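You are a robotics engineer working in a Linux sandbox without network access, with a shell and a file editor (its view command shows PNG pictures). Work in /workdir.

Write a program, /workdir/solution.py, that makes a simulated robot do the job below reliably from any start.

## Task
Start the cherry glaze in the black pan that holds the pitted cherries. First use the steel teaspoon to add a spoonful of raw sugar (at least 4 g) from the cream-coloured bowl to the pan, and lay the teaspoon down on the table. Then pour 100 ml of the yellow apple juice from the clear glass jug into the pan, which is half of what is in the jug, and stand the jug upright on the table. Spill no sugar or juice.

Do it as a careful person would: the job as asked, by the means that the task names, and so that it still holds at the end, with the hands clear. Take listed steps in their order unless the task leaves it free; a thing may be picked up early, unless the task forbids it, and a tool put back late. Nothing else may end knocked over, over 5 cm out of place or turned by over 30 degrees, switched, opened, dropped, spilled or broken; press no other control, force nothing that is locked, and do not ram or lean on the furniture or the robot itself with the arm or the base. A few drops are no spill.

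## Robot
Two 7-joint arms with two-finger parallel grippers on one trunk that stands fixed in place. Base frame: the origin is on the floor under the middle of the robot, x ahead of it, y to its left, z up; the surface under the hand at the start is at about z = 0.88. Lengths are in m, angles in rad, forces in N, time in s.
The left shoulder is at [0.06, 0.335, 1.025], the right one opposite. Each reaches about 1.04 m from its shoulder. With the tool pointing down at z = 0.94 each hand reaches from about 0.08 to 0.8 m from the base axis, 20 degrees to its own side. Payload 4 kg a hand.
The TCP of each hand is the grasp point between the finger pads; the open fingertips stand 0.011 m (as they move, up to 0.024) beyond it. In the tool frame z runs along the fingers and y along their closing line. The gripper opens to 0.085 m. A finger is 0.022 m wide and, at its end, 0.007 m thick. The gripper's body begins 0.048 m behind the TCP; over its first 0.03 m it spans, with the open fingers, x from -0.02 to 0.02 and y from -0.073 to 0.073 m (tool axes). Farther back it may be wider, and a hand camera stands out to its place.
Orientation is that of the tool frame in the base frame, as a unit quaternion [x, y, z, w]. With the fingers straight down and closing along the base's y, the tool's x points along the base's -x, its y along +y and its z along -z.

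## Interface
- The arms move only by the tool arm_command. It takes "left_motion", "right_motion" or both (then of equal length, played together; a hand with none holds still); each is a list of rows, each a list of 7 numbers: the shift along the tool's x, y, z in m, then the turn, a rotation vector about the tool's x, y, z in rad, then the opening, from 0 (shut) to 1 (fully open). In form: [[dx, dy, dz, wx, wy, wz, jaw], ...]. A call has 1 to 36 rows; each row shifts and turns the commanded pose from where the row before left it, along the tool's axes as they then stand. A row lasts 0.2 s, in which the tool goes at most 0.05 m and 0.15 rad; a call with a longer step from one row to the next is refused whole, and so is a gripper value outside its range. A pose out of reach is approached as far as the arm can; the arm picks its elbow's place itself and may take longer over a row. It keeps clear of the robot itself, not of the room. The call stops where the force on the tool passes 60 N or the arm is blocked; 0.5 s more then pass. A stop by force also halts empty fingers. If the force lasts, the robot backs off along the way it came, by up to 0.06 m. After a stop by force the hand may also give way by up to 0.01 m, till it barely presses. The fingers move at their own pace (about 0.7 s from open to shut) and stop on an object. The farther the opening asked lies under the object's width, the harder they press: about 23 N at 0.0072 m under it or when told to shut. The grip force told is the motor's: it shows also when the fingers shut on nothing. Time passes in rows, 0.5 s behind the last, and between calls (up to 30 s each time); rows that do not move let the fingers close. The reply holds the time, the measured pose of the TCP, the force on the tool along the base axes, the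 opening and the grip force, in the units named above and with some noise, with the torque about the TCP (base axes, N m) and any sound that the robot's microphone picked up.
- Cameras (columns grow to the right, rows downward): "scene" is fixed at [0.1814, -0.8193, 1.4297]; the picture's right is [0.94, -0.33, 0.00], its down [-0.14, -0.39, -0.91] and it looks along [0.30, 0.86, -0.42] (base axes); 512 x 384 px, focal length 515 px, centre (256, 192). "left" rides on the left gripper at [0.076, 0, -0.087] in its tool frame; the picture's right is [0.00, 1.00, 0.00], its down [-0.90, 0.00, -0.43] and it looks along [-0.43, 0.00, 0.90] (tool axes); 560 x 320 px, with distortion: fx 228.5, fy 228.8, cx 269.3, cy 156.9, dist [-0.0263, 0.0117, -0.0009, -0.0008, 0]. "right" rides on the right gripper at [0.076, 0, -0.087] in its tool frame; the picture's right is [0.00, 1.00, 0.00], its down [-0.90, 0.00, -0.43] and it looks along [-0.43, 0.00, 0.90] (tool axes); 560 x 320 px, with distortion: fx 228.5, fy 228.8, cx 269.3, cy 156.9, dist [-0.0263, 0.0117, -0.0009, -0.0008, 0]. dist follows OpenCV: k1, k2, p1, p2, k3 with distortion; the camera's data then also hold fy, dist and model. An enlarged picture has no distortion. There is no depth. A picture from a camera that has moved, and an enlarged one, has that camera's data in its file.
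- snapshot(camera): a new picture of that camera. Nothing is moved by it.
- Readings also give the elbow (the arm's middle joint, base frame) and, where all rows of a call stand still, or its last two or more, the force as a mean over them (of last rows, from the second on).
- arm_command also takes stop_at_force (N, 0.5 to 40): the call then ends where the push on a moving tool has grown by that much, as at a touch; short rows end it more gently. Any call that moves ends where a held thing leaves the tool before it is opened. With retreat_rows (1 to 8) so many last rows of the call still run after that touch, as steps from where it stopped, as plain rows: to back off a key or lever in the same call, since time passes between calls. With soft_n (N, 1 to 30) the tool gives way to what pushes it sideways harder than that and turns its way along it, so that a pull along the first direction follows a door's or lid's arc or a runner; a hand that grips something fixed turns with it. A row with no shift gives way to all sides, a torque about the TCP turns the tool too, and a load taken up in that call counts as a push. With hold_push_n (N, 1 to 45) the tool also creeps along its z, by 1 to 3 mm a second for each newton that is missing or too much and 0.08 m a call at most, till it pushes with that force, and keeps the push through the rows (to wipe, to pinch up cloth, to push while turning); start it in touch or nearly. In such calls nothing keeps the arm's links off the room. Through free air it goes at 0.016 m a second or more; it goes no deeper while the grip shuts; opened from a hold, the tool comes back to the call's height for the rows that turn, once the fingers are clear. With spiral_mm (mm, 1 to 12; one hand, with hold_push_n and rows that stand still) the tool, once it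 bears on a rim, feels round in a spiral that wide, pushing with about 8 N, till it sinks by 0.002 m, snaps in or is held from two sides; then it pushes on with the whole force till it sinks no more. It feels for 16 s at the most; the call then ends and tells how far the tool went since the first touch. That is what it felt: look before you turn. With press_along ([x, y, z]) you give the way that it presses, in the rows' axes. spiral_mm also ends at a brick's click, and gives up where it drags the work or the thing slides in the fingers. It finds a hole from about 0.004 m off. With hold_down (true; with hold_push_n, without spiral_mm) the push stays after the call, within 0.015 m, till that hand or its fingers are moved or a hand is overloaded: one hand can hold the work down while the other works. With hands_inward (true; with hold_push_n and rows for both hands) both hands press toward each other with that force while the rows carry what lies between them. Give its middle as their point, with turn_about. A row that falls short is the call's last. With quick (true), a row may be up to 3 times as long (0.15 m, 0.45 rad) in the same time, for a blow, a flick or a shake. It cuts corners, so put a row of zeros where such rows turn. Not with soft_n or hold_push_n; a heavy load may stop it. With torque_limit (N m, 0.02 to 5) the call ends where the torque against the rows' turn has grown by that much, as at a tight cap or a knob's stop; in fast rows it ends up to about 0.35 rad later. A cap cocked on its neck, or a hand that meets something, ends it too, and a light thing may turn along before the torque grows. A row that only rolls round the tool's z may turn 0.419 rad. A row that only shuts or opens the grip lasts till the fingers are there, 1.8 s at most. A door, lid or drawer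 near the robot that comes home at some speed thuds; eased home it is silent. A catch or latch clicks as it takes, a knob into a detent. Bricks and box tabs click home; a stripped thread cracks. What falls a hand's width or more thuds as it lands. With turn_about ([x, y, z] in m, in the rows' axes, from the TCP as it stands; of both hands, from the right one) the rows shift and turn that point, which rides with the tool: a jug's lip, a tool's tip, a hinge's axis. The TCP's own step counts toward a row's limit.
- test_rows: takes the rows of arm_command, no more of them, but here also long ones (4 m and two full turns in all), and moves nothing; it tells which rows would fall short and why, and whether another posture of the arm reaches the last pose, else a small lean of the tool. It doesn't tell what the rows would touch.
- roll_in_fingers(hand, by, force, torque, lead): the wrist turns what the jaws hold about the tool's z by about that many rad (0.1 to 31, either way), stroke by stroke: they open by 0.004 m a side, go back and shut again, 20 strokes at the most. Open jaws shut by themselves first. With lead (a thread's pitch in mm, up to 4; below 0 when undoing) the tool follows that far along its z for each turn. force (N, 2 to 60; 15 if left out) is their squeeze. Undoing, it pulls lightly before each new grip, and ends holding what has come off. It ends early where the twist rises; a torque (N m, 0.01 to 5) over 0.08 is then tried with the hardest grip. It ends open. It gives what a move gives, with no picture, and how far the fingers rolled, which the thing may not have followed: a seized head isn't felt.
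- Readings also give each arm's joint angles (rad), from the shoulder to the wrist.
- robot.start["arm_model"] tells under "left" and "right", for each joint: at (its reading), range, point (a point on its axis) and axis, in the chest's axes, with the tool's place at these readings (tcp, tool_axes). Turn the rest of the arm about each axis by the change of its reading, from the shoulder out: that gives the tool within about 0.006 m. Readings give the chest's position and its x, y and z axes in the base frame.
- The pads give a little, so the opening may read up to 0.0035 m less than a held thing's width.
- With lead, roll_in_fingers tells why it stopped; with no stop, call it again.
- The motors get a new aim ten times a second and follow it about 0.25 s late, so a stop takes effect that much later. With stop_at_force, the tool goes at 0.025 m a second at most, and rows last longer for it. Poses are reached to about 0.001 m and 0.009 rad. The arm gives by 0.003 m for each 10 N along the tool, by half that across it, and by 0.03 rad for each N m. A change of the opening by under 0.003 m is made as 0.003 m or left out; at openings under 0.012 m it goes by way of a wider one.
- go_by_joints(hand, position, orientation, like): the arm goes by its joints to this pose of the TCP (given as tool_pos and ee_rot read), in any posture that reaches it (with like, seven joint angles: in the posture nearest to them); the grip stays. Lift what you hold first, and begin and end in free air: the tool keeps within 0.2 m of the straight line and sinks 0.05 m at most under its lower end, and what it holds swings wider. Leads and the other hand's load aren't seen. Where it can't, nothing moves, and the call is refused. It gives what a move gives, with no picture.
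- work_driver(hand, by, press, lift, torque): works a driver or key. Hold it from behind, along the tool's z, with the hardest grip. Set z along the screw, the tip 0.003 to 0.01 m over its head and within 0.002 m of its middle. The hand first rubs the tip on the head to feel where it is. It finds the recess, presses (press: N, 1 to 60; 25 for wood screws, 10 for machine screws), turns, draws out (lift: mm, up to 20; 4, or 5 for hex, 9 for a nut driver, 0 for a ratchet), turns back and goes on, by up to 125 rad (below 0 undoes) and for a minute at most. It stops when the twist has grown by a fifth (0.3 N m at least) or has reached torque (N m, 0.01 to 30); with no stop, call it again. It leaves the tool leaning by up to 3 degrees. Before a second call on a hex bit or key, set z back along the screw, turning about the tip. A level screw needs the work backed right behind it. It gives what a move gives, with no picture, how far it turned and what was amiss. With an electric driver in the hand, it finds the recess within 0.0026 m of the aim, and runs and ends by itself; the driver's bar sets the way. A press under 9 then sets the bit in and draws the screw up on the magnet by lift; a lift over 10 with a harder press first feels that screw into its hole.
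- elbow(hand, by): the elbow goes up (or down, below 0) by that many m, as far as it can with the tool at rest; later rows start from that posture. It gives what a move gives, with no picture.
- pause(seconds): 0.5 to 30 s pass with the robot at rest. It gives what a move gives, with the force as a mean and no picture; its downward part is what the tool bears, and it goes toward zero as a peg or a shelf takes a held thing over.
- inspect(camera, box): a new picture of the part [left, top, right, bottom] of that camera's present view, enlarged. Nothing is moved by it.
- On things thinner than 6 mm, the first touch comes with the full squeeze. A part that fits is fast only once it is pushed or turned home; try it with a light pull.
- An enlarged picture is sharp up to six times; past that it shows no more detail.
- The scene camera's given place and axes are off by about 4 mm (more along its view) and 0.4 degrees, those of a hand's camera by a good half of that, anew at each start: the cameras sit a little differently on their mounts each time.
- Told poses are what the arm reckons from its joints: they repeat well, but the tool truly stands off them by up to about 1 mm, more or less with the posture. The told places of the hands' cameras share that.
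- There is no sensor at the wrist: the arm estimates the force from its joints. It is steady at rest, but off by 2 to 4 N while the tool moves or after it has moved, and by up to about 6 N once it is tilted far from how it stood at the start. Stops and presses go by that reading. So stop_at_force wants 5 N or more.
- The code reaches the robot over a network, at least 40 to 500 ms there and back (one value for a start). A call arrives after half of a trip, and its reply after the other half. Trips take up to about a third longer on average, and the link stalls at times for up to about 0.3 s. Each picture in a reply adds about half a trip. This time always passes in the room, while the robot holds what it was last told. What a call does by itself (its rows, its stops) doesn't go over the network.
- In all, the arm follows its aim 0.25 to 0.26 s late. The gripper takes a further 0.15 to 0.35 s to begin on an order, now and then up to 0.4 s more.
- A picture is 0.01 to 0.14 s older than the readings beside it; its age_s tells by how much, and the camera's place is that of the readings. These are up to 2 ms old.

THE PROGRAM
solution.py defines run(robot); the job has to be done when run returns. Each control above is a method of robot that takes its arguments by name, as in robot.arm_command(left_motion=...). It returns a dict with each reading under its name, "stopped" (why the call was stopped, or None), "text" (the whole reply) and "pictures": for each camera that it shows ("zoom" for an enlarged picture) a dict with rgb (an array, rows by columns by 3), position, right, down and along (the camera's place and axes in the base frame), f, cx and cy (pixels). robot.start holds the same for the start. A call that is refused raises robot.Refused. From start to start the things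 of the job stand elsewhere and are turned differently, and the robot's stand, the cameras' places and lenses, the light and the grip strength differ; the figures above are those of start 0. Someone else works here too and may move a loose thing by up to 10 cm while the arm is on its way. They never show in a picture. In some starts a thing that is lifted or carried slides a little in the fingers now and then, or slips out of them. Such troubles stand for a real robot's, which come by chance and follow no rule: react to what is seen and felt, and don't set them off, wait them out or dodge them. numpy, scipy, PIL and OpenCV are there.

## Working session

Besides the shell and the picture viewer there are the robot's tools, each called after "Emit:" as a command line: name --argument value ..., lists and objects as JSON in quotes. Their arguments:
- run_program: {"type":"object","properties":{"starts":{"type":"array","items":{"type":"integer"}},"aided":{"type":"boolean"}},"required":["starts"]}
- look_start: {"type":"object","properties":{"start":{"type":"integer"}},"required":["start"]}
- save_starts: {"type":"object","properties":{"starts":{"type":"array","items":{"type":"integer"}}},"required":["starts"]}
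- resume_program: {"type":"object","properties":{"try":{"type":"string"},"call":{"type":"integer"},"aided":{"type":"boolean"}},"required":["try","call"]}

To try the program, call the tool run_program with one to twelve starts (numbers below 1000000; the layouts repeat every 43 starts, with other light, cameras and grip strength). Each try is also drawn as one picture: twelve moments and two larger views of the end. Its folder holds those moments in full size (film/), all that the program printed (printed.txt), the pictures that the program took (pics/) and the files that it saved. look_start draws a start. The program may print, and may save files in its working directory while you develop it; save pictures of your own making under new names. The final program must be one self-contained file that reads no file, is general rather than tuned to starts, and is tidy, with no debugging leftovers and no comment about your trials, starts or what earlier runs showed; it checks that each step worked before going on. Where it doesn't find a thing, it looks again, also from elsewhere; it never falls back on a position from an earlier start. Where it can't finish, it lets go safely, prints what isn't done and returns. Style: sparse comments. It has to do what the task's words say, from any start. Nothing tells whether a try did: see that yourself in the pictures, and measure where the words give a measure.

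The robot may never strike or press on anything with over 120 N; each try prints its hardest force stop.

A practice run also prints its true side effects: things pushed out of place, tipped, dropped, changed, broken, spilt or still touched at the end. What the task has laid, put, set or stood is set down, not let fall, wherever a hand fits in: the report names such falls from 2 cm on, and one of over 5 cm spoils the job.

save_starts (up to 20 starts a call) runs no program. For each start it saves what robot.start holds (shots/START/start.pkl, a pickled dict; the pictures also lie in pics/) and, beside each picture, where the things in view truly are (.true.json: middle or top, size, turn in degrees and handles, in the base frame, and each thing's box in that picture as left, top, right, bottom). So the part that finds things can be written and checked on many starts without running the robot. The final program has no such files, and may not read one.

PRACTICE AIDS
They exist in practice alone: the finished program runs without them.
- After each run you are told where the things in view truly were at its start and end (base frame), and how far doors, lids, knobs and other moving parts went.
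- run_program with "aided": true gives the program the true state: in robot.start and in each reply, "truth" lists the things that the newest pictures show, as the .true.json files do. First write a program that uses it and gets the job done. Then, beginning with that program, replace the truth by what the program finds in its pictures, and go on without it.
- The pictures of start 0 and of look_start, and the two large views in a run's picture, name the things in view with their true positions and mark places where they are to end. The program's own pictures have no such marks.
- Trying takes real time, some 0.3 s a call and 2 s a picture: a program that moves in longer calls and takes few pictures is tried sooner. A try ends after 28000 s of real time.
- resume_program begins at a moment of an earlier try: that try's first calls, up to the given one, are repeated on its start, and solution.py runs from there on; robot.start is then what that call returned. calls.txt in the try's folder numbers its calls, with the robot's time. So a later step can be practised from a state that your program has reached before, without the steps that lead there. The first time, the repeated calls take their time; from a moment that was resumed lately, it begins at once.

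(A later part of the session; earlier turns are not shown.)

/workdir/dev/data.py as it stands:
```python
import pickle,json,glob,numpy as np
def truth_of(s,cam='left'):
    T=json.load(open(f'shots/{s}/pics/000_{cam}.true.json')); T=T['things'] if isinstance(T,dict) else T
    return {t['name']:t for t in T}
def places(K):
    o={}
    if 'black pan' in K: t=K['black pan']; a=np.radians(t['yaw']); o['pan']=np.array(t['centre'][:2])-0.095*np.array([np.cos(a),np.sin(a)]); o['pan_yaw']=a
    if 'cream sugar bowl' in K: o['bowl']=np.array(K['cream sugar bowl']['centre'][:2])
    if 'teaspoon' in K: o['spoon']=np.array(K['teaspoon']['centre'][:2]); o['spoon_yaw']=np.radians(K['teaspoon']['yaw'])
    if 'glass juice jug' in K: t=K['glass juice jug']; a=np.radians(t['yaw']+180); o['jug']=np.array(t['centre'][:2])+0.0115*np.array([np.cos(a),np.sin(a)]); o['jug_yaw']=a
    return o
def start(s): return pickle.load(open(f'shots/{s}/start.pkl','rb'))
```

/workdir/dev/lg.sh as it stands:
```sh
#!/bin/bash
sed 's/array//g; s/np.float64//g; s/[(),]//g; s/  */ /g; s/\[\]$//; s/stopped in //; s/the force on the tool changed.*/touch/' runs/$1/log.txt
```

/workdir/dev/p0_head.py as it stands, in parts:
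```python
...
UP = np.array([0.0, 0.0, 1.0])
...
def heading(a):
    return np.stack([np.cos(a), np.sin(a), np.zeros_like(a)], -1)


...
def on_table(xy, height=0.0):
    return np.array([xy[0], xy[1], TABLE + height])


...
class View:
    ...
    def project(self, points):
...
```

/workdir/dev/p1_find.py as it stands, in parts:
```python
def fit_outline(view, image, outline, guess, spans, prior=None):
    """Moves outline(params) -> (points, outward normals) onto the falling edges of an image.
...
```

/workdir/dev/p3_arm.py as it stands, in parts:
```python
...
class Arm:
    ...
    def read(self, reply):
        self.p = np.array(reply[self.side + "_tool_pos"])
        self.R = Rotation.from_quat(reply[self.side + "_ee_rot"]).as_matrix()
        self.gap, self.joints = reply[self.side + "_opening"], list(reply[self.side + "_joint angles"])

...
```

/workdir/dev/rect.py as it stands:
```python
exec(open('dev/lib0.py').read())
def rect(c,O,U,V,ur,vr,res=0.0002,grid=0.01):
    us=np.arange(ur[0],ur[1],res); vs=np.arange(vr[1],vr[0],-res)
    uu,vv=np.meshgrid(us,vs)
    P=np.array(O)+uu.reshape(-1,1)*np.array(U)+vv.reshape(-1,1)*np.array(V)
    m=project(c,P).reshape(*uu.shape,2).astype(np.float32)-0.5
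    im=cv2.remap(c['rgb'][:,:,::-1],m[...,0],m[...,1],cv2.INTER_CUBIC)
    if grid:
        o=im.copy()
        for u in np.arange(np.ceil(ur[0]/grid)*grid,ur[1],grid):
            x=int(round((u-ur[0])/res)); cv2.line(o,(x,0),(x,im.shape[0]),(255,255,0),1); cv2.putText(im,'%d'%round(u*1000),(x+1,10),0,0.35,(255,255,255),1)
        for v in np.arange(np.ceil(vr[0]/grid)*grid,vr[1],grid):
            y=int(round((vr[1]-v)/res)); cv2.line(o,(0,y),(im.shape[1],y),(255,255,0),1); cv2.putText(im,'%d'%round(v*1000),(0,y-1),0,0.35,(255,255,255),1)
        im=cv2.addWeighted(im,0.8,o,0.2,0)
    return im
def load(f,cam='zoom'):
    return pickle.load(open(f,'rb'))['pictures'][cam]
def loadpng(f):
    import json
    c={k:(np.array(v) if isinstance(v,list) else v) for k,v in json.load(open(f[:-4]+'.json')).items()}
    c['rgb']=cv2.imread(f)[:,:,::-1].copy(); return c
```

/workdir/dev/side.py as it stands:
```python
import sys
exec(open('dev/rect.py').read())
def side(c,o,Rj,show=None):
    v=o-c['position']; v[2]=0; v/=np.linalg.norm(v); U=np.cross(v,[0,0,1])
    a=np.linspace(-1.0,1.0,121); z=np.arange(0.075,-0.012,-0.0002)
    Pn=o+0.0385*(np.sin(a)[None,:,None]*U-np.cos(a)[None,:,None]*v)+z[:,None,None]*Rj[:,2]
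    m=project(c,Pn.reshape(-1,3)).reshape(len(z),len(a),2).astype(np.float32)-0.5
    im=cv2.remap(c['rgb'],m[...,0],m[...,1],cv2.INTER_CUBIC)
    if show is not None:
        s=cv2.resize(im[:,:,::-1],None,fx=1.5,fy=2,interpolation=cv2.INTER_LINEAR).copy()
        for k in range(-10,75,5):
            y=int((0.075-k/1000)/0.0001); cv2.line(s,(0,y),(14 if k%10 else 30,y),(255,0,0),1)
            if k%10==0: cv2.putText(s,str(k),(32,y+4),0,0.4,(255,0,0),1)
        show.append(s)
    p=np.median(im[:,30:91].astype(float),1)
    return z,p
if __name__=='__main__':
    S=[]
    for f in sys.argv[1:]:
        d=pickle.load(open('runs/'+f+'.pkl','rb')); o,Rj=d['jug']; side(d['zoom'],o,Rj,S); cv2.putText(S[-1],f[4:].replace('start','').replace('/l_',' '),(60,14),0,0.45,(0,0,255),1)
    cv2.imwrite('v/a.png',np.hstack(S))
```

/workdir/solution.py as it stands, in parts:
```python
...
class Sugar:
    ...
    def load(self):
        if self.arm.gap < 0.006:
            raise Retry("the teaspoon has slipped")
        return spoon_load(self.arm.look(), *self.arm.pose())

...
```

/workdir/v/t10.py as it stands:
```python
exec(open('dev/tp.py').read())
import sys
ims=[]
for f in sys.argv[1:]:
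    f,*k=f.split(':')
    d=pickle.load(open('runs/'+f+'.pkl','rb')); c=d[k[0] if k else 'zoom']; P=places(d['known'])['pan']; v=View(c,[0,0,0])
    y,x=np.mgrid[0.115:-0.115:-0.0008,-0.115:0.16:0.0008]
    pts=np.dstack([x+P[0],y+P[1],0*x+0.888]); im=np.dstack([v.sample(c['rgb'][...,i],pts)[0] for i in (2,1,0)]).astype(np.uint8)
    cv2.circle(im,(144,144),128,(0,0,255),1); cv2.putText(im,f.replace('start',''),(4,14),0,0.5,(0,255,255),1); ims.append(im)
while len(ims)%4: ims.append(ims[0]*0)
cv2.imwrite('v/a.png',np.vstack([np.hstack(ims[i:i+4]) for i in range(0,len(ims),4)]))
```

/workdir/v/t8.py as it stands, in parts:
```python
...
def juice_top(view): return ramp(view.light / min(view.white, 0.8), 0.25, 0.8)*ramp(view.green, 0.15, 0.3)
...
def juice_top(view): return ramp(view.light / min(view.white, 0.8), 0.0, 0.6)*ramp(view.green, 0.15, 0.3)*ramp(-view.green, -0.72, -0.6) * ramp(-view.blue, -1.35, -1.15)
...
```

View /workdir/v/a.png

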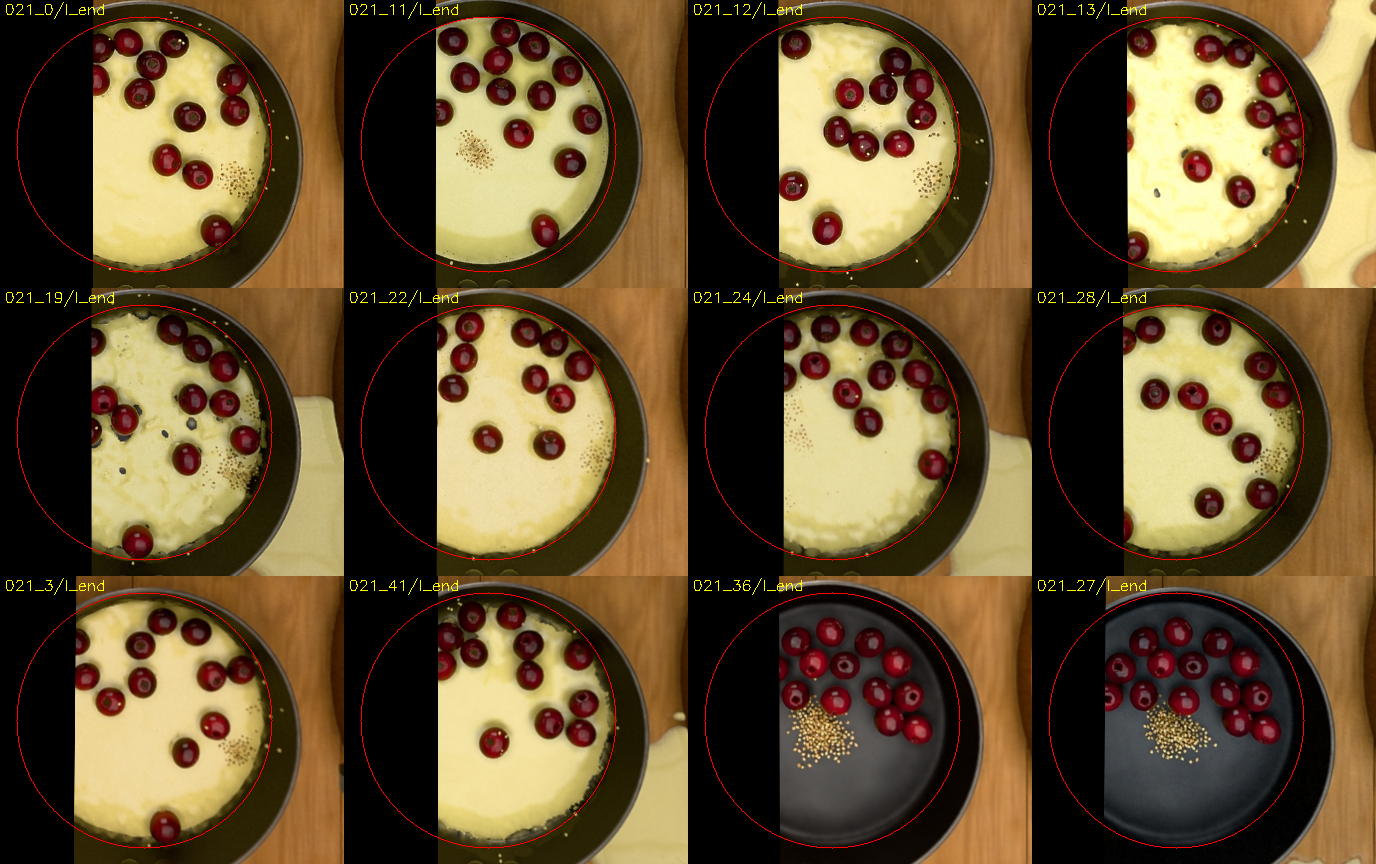

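```bash
cd /workdir && for r in runs/01[2-9]_start[17]; do echo "== $r"; grep -nE "^(PSI|OFF|ZS|RATE|STEPS|DUMP)|psi=|L=P" $r/solution.py | cut -c1-260; done; head -8 runs/019_start7/printed.txt | cut -c1-200; head -4 runs/016_start7/printed.txt | cut -c1-200; ls runs/015_start7/pics runs/016_start7/pics| tr '\n' ' '; python3 - <<'E'
import pickle,numpy as np,json,glob
P={}
for s in range(43):
    for f in glob.glob(f'shots/{s}/pics/*.true.json'):
        T=json.load(open(f)); T=T if isinstance(T,list) else T.get('things',T)
        pan=[t for t in T if t['name']=='black pan']
        if not pan: continue
        c=np.array(pan[0]['centre'][:2])+[0,0.095]
        for t in T:
            if t['name']=='pitted cherry':
                d=np.array(t['centre'][:2])-c; k=(round(d[0]*100),round(d[1]*100)); P.setdefault(k,[]).append([*d,*t['size']])
print(pan[0])
for k,v in sorted(P.items()):
    v=np.array(v); m=v.mean(0); print(len(v),'%d/%d'%(np.degrees(np.arctan2(m[1],m[0])),1000*np.hypot(*m[:2])),(m*1000).round().tolist(),end=' | ')
E
```

```text
== runs/012_start1
89:    psi=115
90:    L=P+[0.02,-0.035,0]
== runs/013_start7
162:    psi=115; P=panc(); L=P+[0.02,-0.035,0]
167:        if np.linalg.norm(panc()-P)>0.003: print('PAN MOVED',panc()-P); P=panc(); L=P+[0.02,-0.035,0]
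== runs/014_start7
73:    psi=115; L=P+[0.02,-0.035,0]
== runs/015_start7
75:    psi=PSI; L=P+OFF
87:PSI=115; OFF=[0.055,-0.01,0]; ZS=(0.098,0.088); STEPS=(72,74,76,77.5); RATE=0.008
== runs/016_start7
75:    psi=PSI; L=P+OFF
87:PSI=130; OFF=[0.035,-0.06,0]; ZS=(0.098,0.085); STEPS=(69,71,73,75,77); RATE=0.002
== runs/017_start7
75:    psi=PSI; L=P+OFF
87:PSI=120; OFF=[0.083,-0.008,0]; ZS=(0.098,0.088); STEPS=(71,73,75,77); RATE=0.008
== runs/018_start7
97:    psi=PSI; L=P+OFF
108:PSI=115; OFF=[0.04,-0.01,0]; ZS=(0.098,0.088); STEPS=(72,74,76,77.5); RATE=0.008
== runs/019_start7
91:    psi=PSI; L=P+OFF
99:PSI=115; OFF=[0.02,-0.035,0]; ZS=(0.098,0.088); STEPS=(73,77.5); RATE=0.008
100:DUMP=[(0.06,0.0,0.085,-105,0),(0.078,0.015,0.06,-100,12),(0.078,0.015,0.05,-100,20),(0.082,-0.005,0.045,-105,32),(0.078,-0.025,0.045,-110,45),(0.075,-0.025,0.045,-125,68)]
before -3/70 3/47 19/66 32/44 42/71 62/71 72/19 73/48 89/71 102/49 138/33
ready 77.5
84.7 -38/54 0/78 4/37 15/71 37/72 55/54 87/56 107/23 110/51 154/42 158/71
87.6 -166/52 -40/59 0/78 13/63 29/79 57/56 74/79 104/32 127/57 167/45 173/66
93.6 -163/64 -153/86 -51/84 0/78 23/56 29/81 49/24 72/57 74/79 117/57 124/30
Traceback (most recent call last):
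107.7 [(-8, 71), (3, 47), (19, 66), (32, 46), (42, 71), (62, 71), (72, 19), (73, 48), (102, 49), (138, 33), (158, 57)]
111.9 [(-16, 54), (0, 79), (20, 78), (24, 52), (42, 71), (62, 71), (68, 19), (71, 47), (102, 49), (138, 33), (158, 57)]
116.1 [(-16, 41), (0, 79), (2, 22), (14, 60), (16, 85), (37, 85), (63, 24), (90, 60), (113, 27), (126, 50), (172, 36)]
120.8 [(-53, 52), (-26, 59), (-14, 32), (0, 79), (16, 85), (37, 85), (45, 50), (78, 15), (91, 57), (133, 49), (167, 57)]
runs/015_start7/pics: 090_zoom.json 090_zoom.png 091_scene.json 091_scene.png 095_zoom.json 095_zoom.png 097_zoom.json 097_zoom.png 099_zoom.json 099_zoom.png 101_zoom.json 101_zoom.png 104_zoom.json 104_zoom.png 107_zoom.json 107_zoom.png 109_zoom.json 109_zoom.png 112_zoom.json 112_zoom.png 115_zoom.json 115_zoom.png 116_left.json 116_left.png 117_zoom.json 117_zoom.png  runs/016_start7/pics: 091_zoom.json 091_zoom.png 092_scene.json 092_scene.png 096_zoom.json 096_zoom.png 098_zoom.json 098_zoom.png 101_zoom.json 101_zoom.png 103_zoom.json 103_zoom.png 106_zoom.json 106_zoom.png 108_zoom.json 108_zoom.png 110_zoom.json 110_zoom.png 113_zoom.json 113_zoom.png 115_zoom.json 115_zoom.png 118_zoom.json 118_zoom.png 119_left.json 119_left.png 120_zoom.json 120_zoom.png {'name': 'black pan', 'centre': [0.48, -0.095, 0.933], 'size': [0.395, 0.205, 0.106], 'yaw': -90.0, 'tilt': 0, 'foot_top_z': [0.88, 0.986], 'handles': [[0.48, -0.218, 0.974]], 'box': [-27, 71, 224, 206]}
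129 158/57 [-53.0, 21.0, 24.0, 23.0, 20.0] | 129 135/60 [-43.0, 43.0, 24.0, 23.0, 21.0] | 78 138/33 [-25.0, 22.0, 23.0, 22.0, 20.0] | 78 111/68 [-25.0, 64.0, 24.0, 23.0, 20.0] | 51 138/33 [-25.0, 22.0, 23.0, 22.0, 20.0] | 51 111/68 [-25.0, 64.0, 24.0, 23.0, 20.0] | 129 102/49 [-11.0, 48.0, 24.0, 23.0, 20.0] | 123 89/71 [1.0, 71.0, 23.0, 22.0, 20.0] | 129 72/19 [6.0, 19.0, 24.0, 23.0, 21.0] | 129 73/48 [14.0, 46.0, 23.0, 22.0, 20.0] | 75 62/71 [33.0, 63.0, 24.0, 23.0, 21.0] | 126 32/44 [38.0, 24.0, 24.0, 23.0, 20.0] | 90 3/47 [47.0, 3.0, 24.0, 23.0, 21.0] | 48 42/71 [53.0, 48.0, 24.0, 23.0, 21.0] | 6 19/66 [63.0, 22.0, 23.0, 22.0, 20.0] | 54 -3/70 [70.0, -4.0, 23.0, 22.0, 20.0] | 
```

```bash
cd /workdir && cat > v/t11.py <<'E'
exec(open('dev/tp.py').read())
import json
d,v=load('runs/028_start0/r_015.pkl'); P=places(d['known'])['pan']
from scipy.optimize import least_squares as ls
q=ls(lambda q:v.project(on_table(q))-[349,4],P+[0.1,0]).x-P; print('blob',np.degrees(np.arctan2(q[1],q[0])),np.hypot(*q)*1000)
ims=[]
for r in ('015','016','017'):
    fs=sorted(glob.glob(f'runs/{r}_start7/pics/*zoom.png'))
    fs=fs[1:7] if r!='016' else fs[1:7]
    for f in fs:
        im=cv2.imread(f); h,w=im.shape[:2]; c=cv2.resize(im[int(.25*h):int(.95*h),int(.05*w):int(.95*w)],(400,290)); cv2.putText(c,f[5:8]+' '+f[-12:-9],(4,14),0,0.5,(0,255,255),1); ims.append(c)
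ims=[cv2.resize(i,(330,240),interpolation=cv2.INTER_AREA) for i in ims]
ims=[ims[k] for k in (0,1,2,3,6,7,8,9,12,13,14,15)]
cv2.imwrite('v/a.png',np.vstack([np.hstack(ims[i:i+4]) for i in range(0,len(ims),4)]))
E
python3 v/t11.py
```

```text
blob -20.531570968011 126.96345708079873
```

View /workdir/v/a.png

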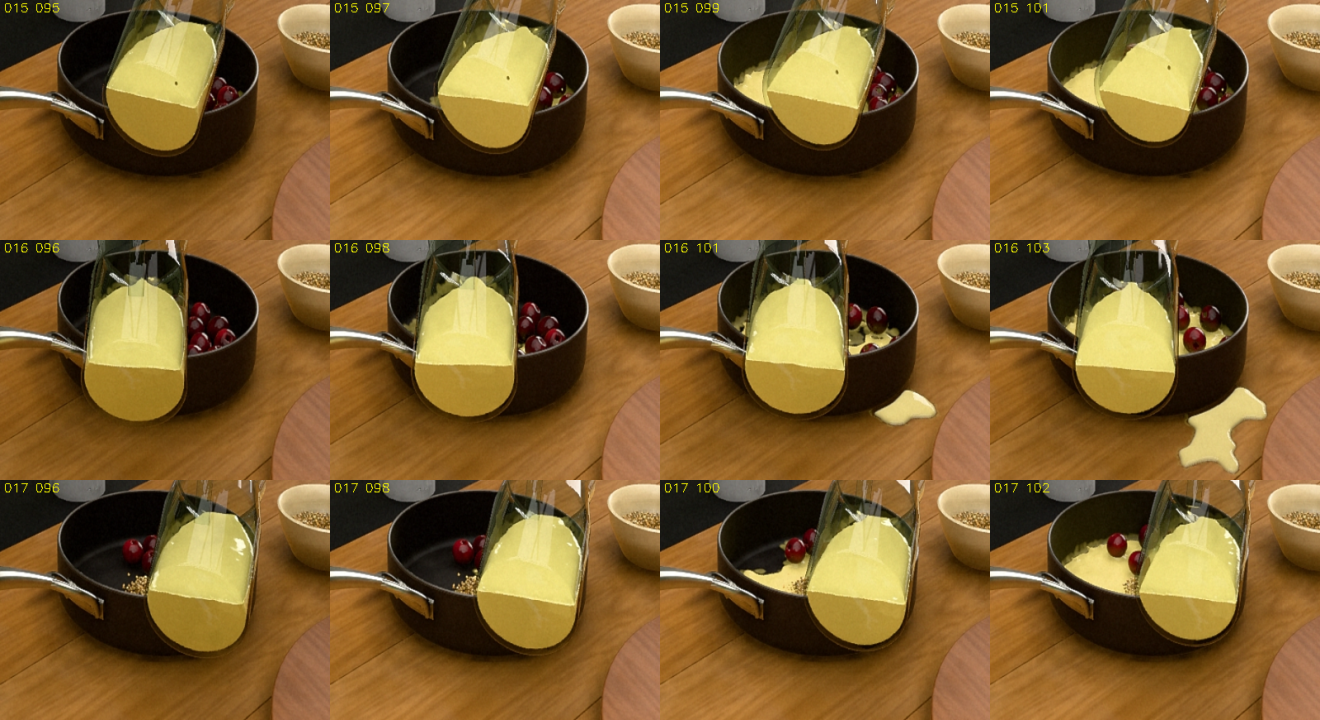

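```bash
cd /workdir && for r in runs/026_start* runs/027_start*; do n=$(dev/lg.sh $(basename $r) | grep "spoon_load 0\.0" | tail -1 | sed 's/.*#\([0-9]*\).*/\1/'); [ -n "$n" ] && echo -n "$(basename $r)/l_$n:cam "; done > v/list.txt; sed -i 's/0.115:-0.115:-0.0008,-0.115:0.16:0.0008/0.09:-0.07:-0.0005,-0.02:0.13:0.0005/; s/cv2.circle(im,(144,144),128,(0,0,255),1)/cv2.circle(im,(40,180),170,(0,0,255),1)/' v/t10.py; python3 v/t10.py $(cat v/list.txt | cut -d' ' -f1-12)
```

```text
(no output)
```

View /workdir/v/a.png

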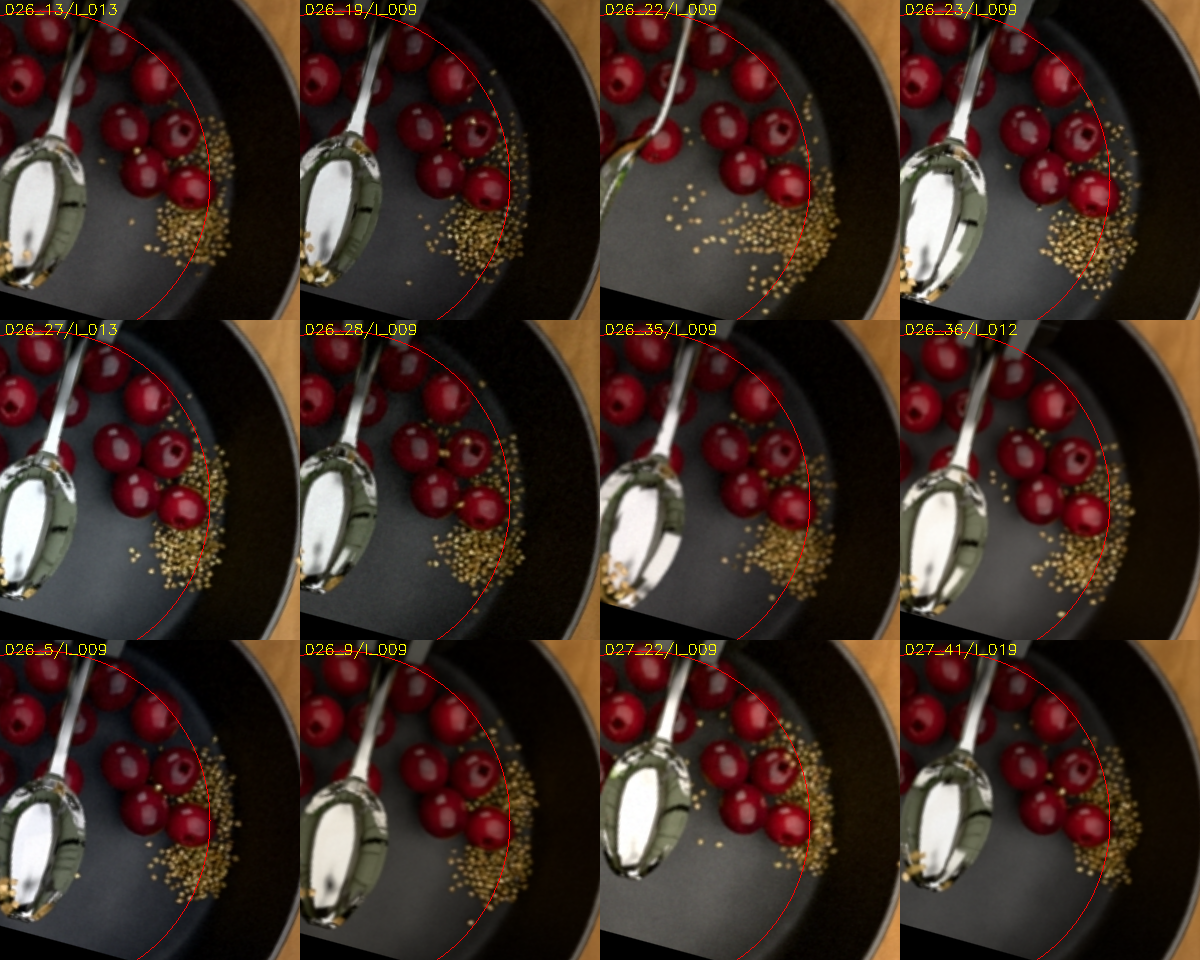

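```bash
cd /workdir && cat dev/vol.py; python3 dev/side.py 028_start0/side_a 028_start0/side_b 028_start23/side_a 028_start23/side_b; python3 - <<'E'
import cv2
im=cv2.imread('/workdir/v/a.png'); print(im.shape)
E
```

```text
import numpy as np
Z=np.array([0.005,0.085,0.100,0.117,0.135]); R=np.array([0.0385,0.0385,0.0365,0.034,0.037])
def held(th,head):
    t=np.radians(th); z=np.linspace(0.005,0.117,200); r=np.interp(z,Z,R)
    H=0.117*np.cos(t)-0.034*np.sin(t)+head
    x0=np.clip((z*np.cos(t)-H)/np.sin(t),-r,r)
    A=r*r*np.arccos(x0/r)-x0*np.sqrt(r*r-x0*x0)
    return np.trapezoid(A,z)*1e6
if __name__=='__main__':
    for h in (0,0.003,0.004,0.005): print(h,[(t,round(held(t,h))) for t in (60,64,66,68,70,72,74,76,78,80,82,84)])
(870, 728, 3)
```

View /workdir/v/a.png

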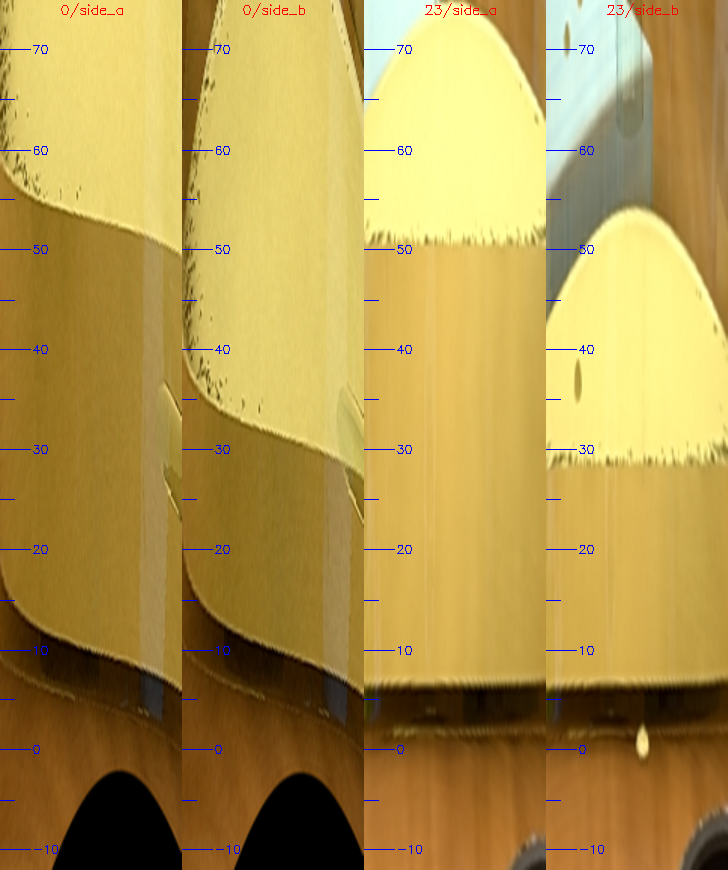

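```bash
cd /workdir && cat > v/t12.py <<'E'
exec(open('dev/tp.py').read())
for r in ['013_start7']+['021_start%d'%s for s in (0,11,12,13,19,22,28,3,41)]:
    o=[]
    for k in (0,1,2):
        f=f'runs/{r}/r_lev{k}.pkl'
        if not os.path.exists(f): continue
        d,v=load(f); foot,R=d['jug']; 
        normals = heading(np.linspace(0, 2 * np.pi, 120, endpoint=False))
        top,share=fit_outline(v,juice_top(v),lambda q:(q+0.039*normals,normals),foot+UP*[0.048,0.027,0.02][k],(0.014,0.006,0.003))
        j=d['known']['glass juice jug']; o.append((top[2]-j['centre'][2]+0.068)*1000)
    print(r,np.array(o),'fall %.1f'%(o[0]-o[1]))
E
python3 v/t12.py; python3 dev/side.py 013_start7/l_lev0 013_start7/l_lev1 013_start7/l_lev2 021_start11/l_lev1 021_start12/l_lev1 021_start19/l_lev1 021_start41/l_lev1
```

```text
013_start7 [47.2 25.3 19.2] fall 21.8
021_start0 [51.  28.7] fall 22.3
021_start11 [49.3 25.3] fall 24.0
021_start12 [49.4 27.4] fall 22.1
021_start13 [47.  22.8] fall 24.2
021_start19 [48.7 25.7] fall 22.9
021_start22 [48.2 17.1] fall 31.1
021_start28 [47.3 22.3] fall 25.0
021_start3 [49.1 26.9] fall 22.2
021_start41 [ 25.3 153.1] fall -127.8
```

View /workdir/v/a.png

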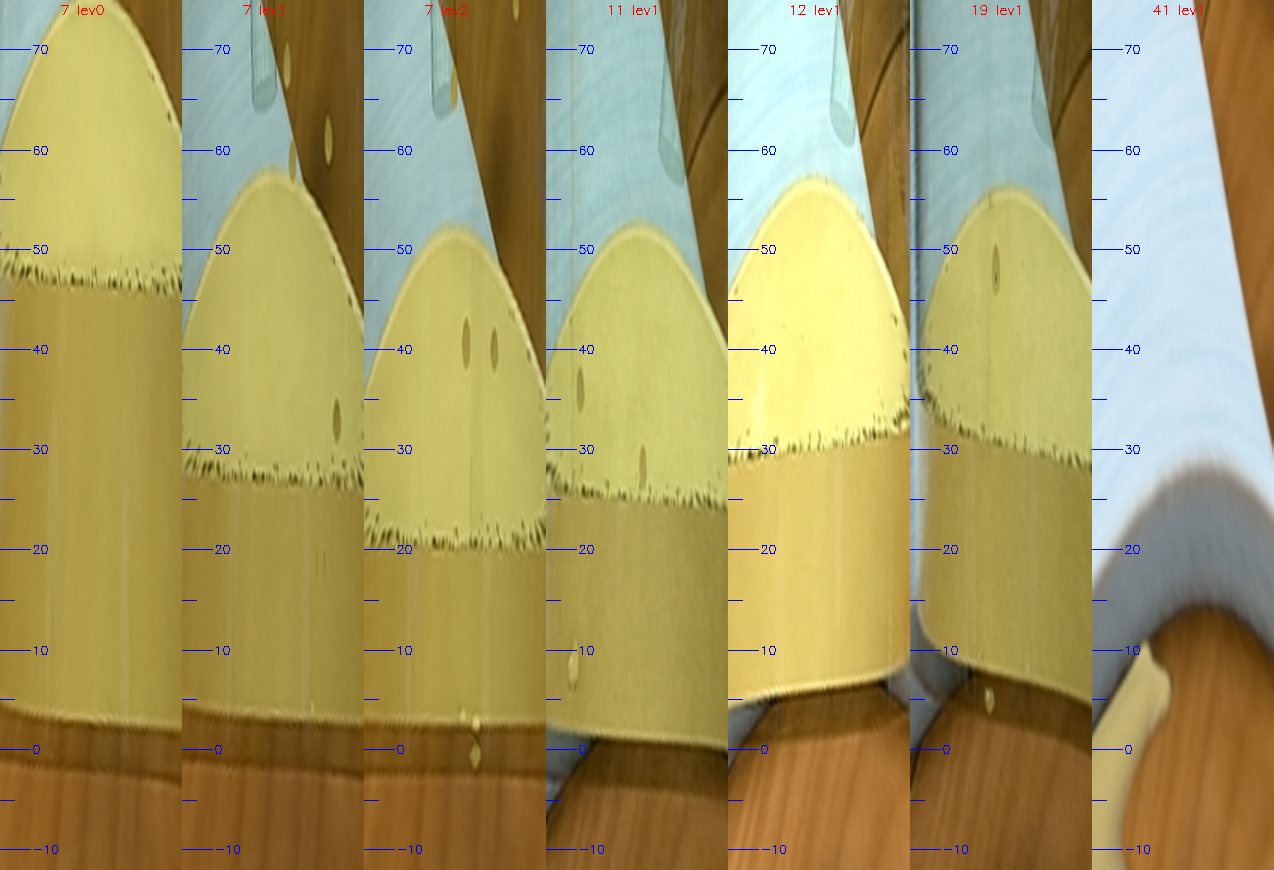

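```bash
cd /workdir && wc -l dev/p*.py dev/w_dev.py && cat dev/p0_head.py dev/p2_jug.py
```

```text
  108 dev/p0_head.py
  198 dev/p1_find.py
   82 dev/p2_jug.py
  145 dev/p3_arm.py
  369 dev/p4_job.py
  105 dev/w_dev.py
 1007 total
"""Cherry glaze: a teaspoon of sugar into the pan, then 100 ml of apple juice from the jug."""
import cv2
import numpy as np
from scipy.optimize import least_squares
from scipy.spatial.transform import Rotation

TABLE = 0.88
UP = np.array([0.0, 0.0, 1.0])
rad = np.radians

# Shapes of the things (m), each from its own foot on the table.
PAN_R, PAN_H, PAN_REACH = 0.1025, 0.055, 0.295
BOWL_R, BOWL_H = 0.054, 0.049
SPOON = np.array([  # along (towards the head), half width, height
    [-0.070, 0.0025, 0.003], [-0.066, 0.0045, 0.0025], [-0.055, 0.0045, 0.002], [-0.040, 0.0042, 0.0035],
    [-0.020, 0.0034, 0.007], [0.000, 0.0025, 0.011], [0.016, 0.0022, 0.013], [0.022, 0.0028, 0.012],
    [0.025, 0.0048, 0.011], [0.029, 0.0095, 0.010], [0.033, 0.0120, 0.010], [0.039, 0.0137, 0.010],
    [0.045, 0.0144, 0.010], [0.051, 0.0137, 0.010], [0.057, 0.0121, 0.010], [0.063, 0.0089, 0.010],
    [0.067, 0.0057, 0.010], [0.070, 0.0025, 0.010]])
SPOON_GRIP, SPOON_HEAD = np.array([-0.024, 0, 0.005]), np.array([0.045, 0, 0.010])
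SPOON_TIP, SPOON_EDGE = np.array([0.070, 0, 0.0095]), np.array([0.058, -0.011, 0.010])
JUG_R, JUG_H = 0.042, 0.135
JUG_INSIDE = np.array([[0.005, 0.039], [0.085, 0.039], [0.100, 0.037], [0.117, 0.0345], [0.135, 0.0375]])  # height, radius
JUG_MIDDLE, JUG_LIP, JUG_GRIP = np.array([-0.0115, 0, 0.068]), np.array([0.0535, 0, 0.134]), np.array([-0.049, 0, 0.084])
NECK_DEPTH = 0.003  # juice that stands over the neck when the stream thins out
ML_PER_M = 4600.0
JUG_ML, POUR_ML = 200.0, 100.0


def rx(a):
    return Rotation.from_rotvec([a, 0, 0]).as_matrix()


def ry(a):
    return Rotation.from_rotvec([0, a, 0]).as_matrix()


def rz(a):
    return Rotation.from_rotvec([0, 0, a]).as_matrix()


def heading(a):
    return np.stack([np.cos(a), np.sin(a), np.zeros_like(a)], -1)


def wrap(a):
    return (a + np.pi) % (2 * np.pi) - np.pi


def on_table(xy, height=0.0):
    return np.array([xy[0], xy[1], TABLE + height])


def ramp(x, low, high):
    return np.clip((x - low) / (high - low), 0, 1)


# ---------------------------------------------------------------- pictures

def wood_colour(rgb):
    """Log colour of the table top, the reference for this camera's cast and brightness."""
    log = np.log(rgb.reshape(-1, 3) + 4.0)
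    g, b = log[:, 1] - log[:, 0], log[:, 2] - log[:, 0]
    wood = (g < -0.15) & (g > -0.8) & (b < g - 0.3) & (log[:, 0] > 3.9)
    return np.median(log[wood], 0) if wood.mean() > 0.02 else np.log([170.0, 115.0, 58.0])


class View:
    """A picture with its camera. Colours are logs relative to the wood: green/red, blue/red, lightness."""

    def __init__(self, picture, wood, hand=None):
        self.cam = picture
        self.eye = np.array(picture["position"], float)
        self.axes = np.array([picture["right"], picture["down"], picture["along"]], float)
        log = np.log(cv2.GaussianBlur(picture["rgb"].astype(np.float32), (0, 0), 0.6) + 4) - np.float32(wood)
        self.green, self.blue, self.light = log[..., 1] - log[..., 0], log[..., 2] - log[..., 0], log[..., 1].copy()
        self.white = np.log(259) - wood[1]
        self.clear = np.ones(log.shape[:2], np.float32)
        if hand is not None:
            self.hide_fingers(*hand)

    def hide_fingers(self, p, R, gap):
        tip = 0.012 + 0.013 * np.sqrt(max(0.0, 1 - (gap / 0.085) ** 2))
        cuts = [(0.0125, gap / 2 - 0.001, gap / 2 + 0.010, tip), (0.013, gap / 2 - 0.001, gap / 2 + 0.017, tip - 0.032),
                (0.018, gap / 2 - 0.002, gap / 2 + 0.028, tip - 0.046), (0.02, 0.0, 0.065, -0.055)]
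        for side in (-1, 1):
            for pair in zip(cuts, cuts[1:]):
                corners = [[x, side * y, z] for w, a, b, z in pair for x in (-w, w) for y in (a, b)]
                hull = cv2.convexHull(self.project(p + np.array(corners) @ R.T).clip(-5000, 5000).astype(np.int32))
                cv2.fillConvexPoly(self.clear, hull, 0.0)

    def project(self, points):
        q = (np.asarray(points) - self.eye) @ self.axes.T
        depth = np.maximum(q[..., 2], 1e-3)
        x, y = q[..., 0] / depth, q[..., 1] / depth
        if self.cam.get("dist") is not None:
            k1, k2, p1, p2, k3 = self.cam["dist"]
            r = np.minimum(x * x + y * y, 3.0)
            g = 1 + r * (k1 + r * (k2 + r * k3))
            x, y = x * g + 2 * p1 * x * y + p2 * (r + 2 * x * x), y * g + p1 * (r + 2 * y * y) + 2 * p2 * x * y
        f = self.cam["f"]
        return np.stack([self.cam["cx"] + f * x, self.cam["cy"] + self.cam.get("fy", f) * y], -1)

    def sample(self, image, points):
        """Values of an image at an (n, m, 3) array of points, and where these are in sight."""
        uv = (self.project(points).clip(-1e4, 1e4) - 0.5).astype(np.float32)
        values = cv2.remap(image.astype(np.float32, copy=False), uv, None, cv2.INTER_LINEAR)
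        return values, cv2.remap(self.clear, uv, None, cv2.INTER_LINEAR) > 0.99


def find_jug_handle(view, foot):
    """Heading of the spout, from the glass handle opposite: seen from above, a faint bar with two edges."""
    yaws, r, side = rad(np.arange(0, 360, 2)), np.linspace(0.048, 0.070, 23), np.linspace(-0.012, 0.012, 49)
    line = foot - r[:, None] * heading(yaws)[:, None] + np.interp(r, [0.048, 0.058, 0.07], [0.117, 0.119, 0.112])[:, None] * UP
    spots = line[:, :, None] + side[:, None] * heading(yaws + np.pi / 2)[:, None, None]
    edges = 0
    for image in (view.light, view.blue):
        values, seen = (a.reshape(spots.shape[:3]) for a in view.sample(image, spots.reshape(-1, len(side), 3)))
        step = (values[..., 3:] - values[..., :-3]) * (seen[..., 3:] & seen[..., :-3])
        edges = edges + np.minimum(np.abs(step), 0.15).mean(1)
    at = (side[3:] + side[:-3]) / 2
    left, right = (edges[:, np.abs(at - s) < 0.0016].max(1) for s in (-0.0055, 0.0055))
    score = np.minimum(left, right) - edges[:, np.abs(at) > 0.009].mean(1)
    best = yaws[score.argmax()]
    rival = score[np.abs(wrap(yaws - best)) > rad(20)].max()
    DBG.append((round(float(score.max()), 2), round(float(rival), 2)))
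    return best if score.max() > max(0.06, 1.3 * rival) else None


def juice_level(view, foot, ml):
    """Foot of the standing jug and the height of its juice, from the size of the surface seen from above; or None."""
    normals = heading(np.linspace(0, 2 * np.pi, 120, endpoint=False))
    guess = on_table(foot, JUG_INSIDE[0, 0] + ml / ML_PER_M)
    top, share = fit_outline(view, juice_top(view), lambda q: (q + JUG_INSIDE[0, 1] * normals, normals), guess,
                             (0.014, 0.006, 0.003))
    return (on_table(top), top[2] - TABLE) if share > 0.7 else None


def juice_plane(tilt, ml):
    """Height of the juice's surface over the middle of the foot of a tilted jug."""
    z = np.linspace(JUG_INSIDE[0, 0], JUG_H, 131)
    r = np.interp(z, *JUG_INSIDE.T)
    heights = np.linspace(-0.04, 0.12, 81)
    x = np.clip((z * np.cos(tilt) - heights[:, None]) / max(np.sin(tilt), 0.05), -r, r)
    wet = r * r * np.arccos(x / r) - x * np.sqrt(r * r - x * x)
    return np.interp(ml, 1e6 * (wet[:, 1:] + wet[:, :-1]).sum(1) * (z[1] - z[0]) / 2, heights)


def juice_outline(foot, R, ml):
    """Edge of the juice's surface below the jug's neck."""
    up, (floor, radius), neck = R[2], JUG_INSIDE[0], 0.112
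    tilt = np.arccos(min(up[2], 1.0))
    height, sin, cos = juice_plane(tilt, ml), max(np.sin(tilt), 0.01), np.cos(tilt)
    back = max((height * sin - radius) / cos, (floor - height * cos) / sin)
    front = min((height * sin + radius) / cos, (neck - height * cos) / sin)
    ahead = np.cross([0, 1, 0], up)
    middle = height * up + ahead * (back + front) / 2
    turn = np.linspace(0, 2 * np.pi, 90, endpoint=False)[:, None]
    rays = np.cos(turn) * ahead * (front - back) / 2 + np.sin(turn) * np.cross(up, ahead) * radius
    reach = np.linspace(0, 1.6, 49)
    x, y, z = np.moveaxis(middle + reach[:, None] * rays[:, None], -1, 0)
    out = np.max([np.hypot(x, y) - np.interp(z, *JUG_INSIDE.T), floor - z, z - neck], 0)
    k, i = np.arange(len(rays)), np.maximum((out > 0).argmax(1), 1)
    reach = reach[i] - reach[1] * out[k, i] / (out[k, i] - out[k, i - 1])
    points = foot + (middle + reach[:, None] * rays) @ R.T
    normals = np.cross(np.roll(points, -1, 0) - np.roll(points, 1, 0), UP)
    return points, normals / np.linalg.norm(normals, axis=1, keepdims=True)


def jug_in_hand(view, foot, R, ml, doubt=0.001):
    """Pose of the held jug from the edge of the juice, which serves as a spirit level when it is tilted; or None."""
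    def pose(q):
        Q = R @ ry(q[3])
        return foot + R @ (JUG_MIDDLE + q[:3]) - Q @ JUG_MIDDLE, Q

    tilt = np.degrees(np.arccos(min(R[2, 2], 1.0)))
    free = np.interp(tilt, [10, 30, 45], [0.002, 0.03, 0.15])
    q, share = fit_outline(view, juice_top(view), lambda q: juice_outline(*pose(q), ml + 1000 * q[4]), np.zeros(5),
                           (0.014, 0.006, 0.003), lambda q: q / [0.03, 0.03, 0.03, free, doubt / 1000])
    q[3] += rad(np.interp(tilt, [30, 48], [0, 0.65]))  # the jug's shoulder hides a little of the far edge
    DBG.append((round(float(share), 2), round(1000 * q[4], 1)))
    return pose(q) if share > 0.6 else None


def tilt_leaving(ml):
    """Tilt at which the jug keeps so much juice behind its neck."""
    tilts = rad(np.arange(50.0, 90.0))
    z, r = JUG_INSIDE[3]
    depth = [juice_plane(t, ml) - (z * np.cos(t) - r * np.sin(t)) for t in tilts]
    return np.interp(NECK_DEPTH, depth, tilts)
```

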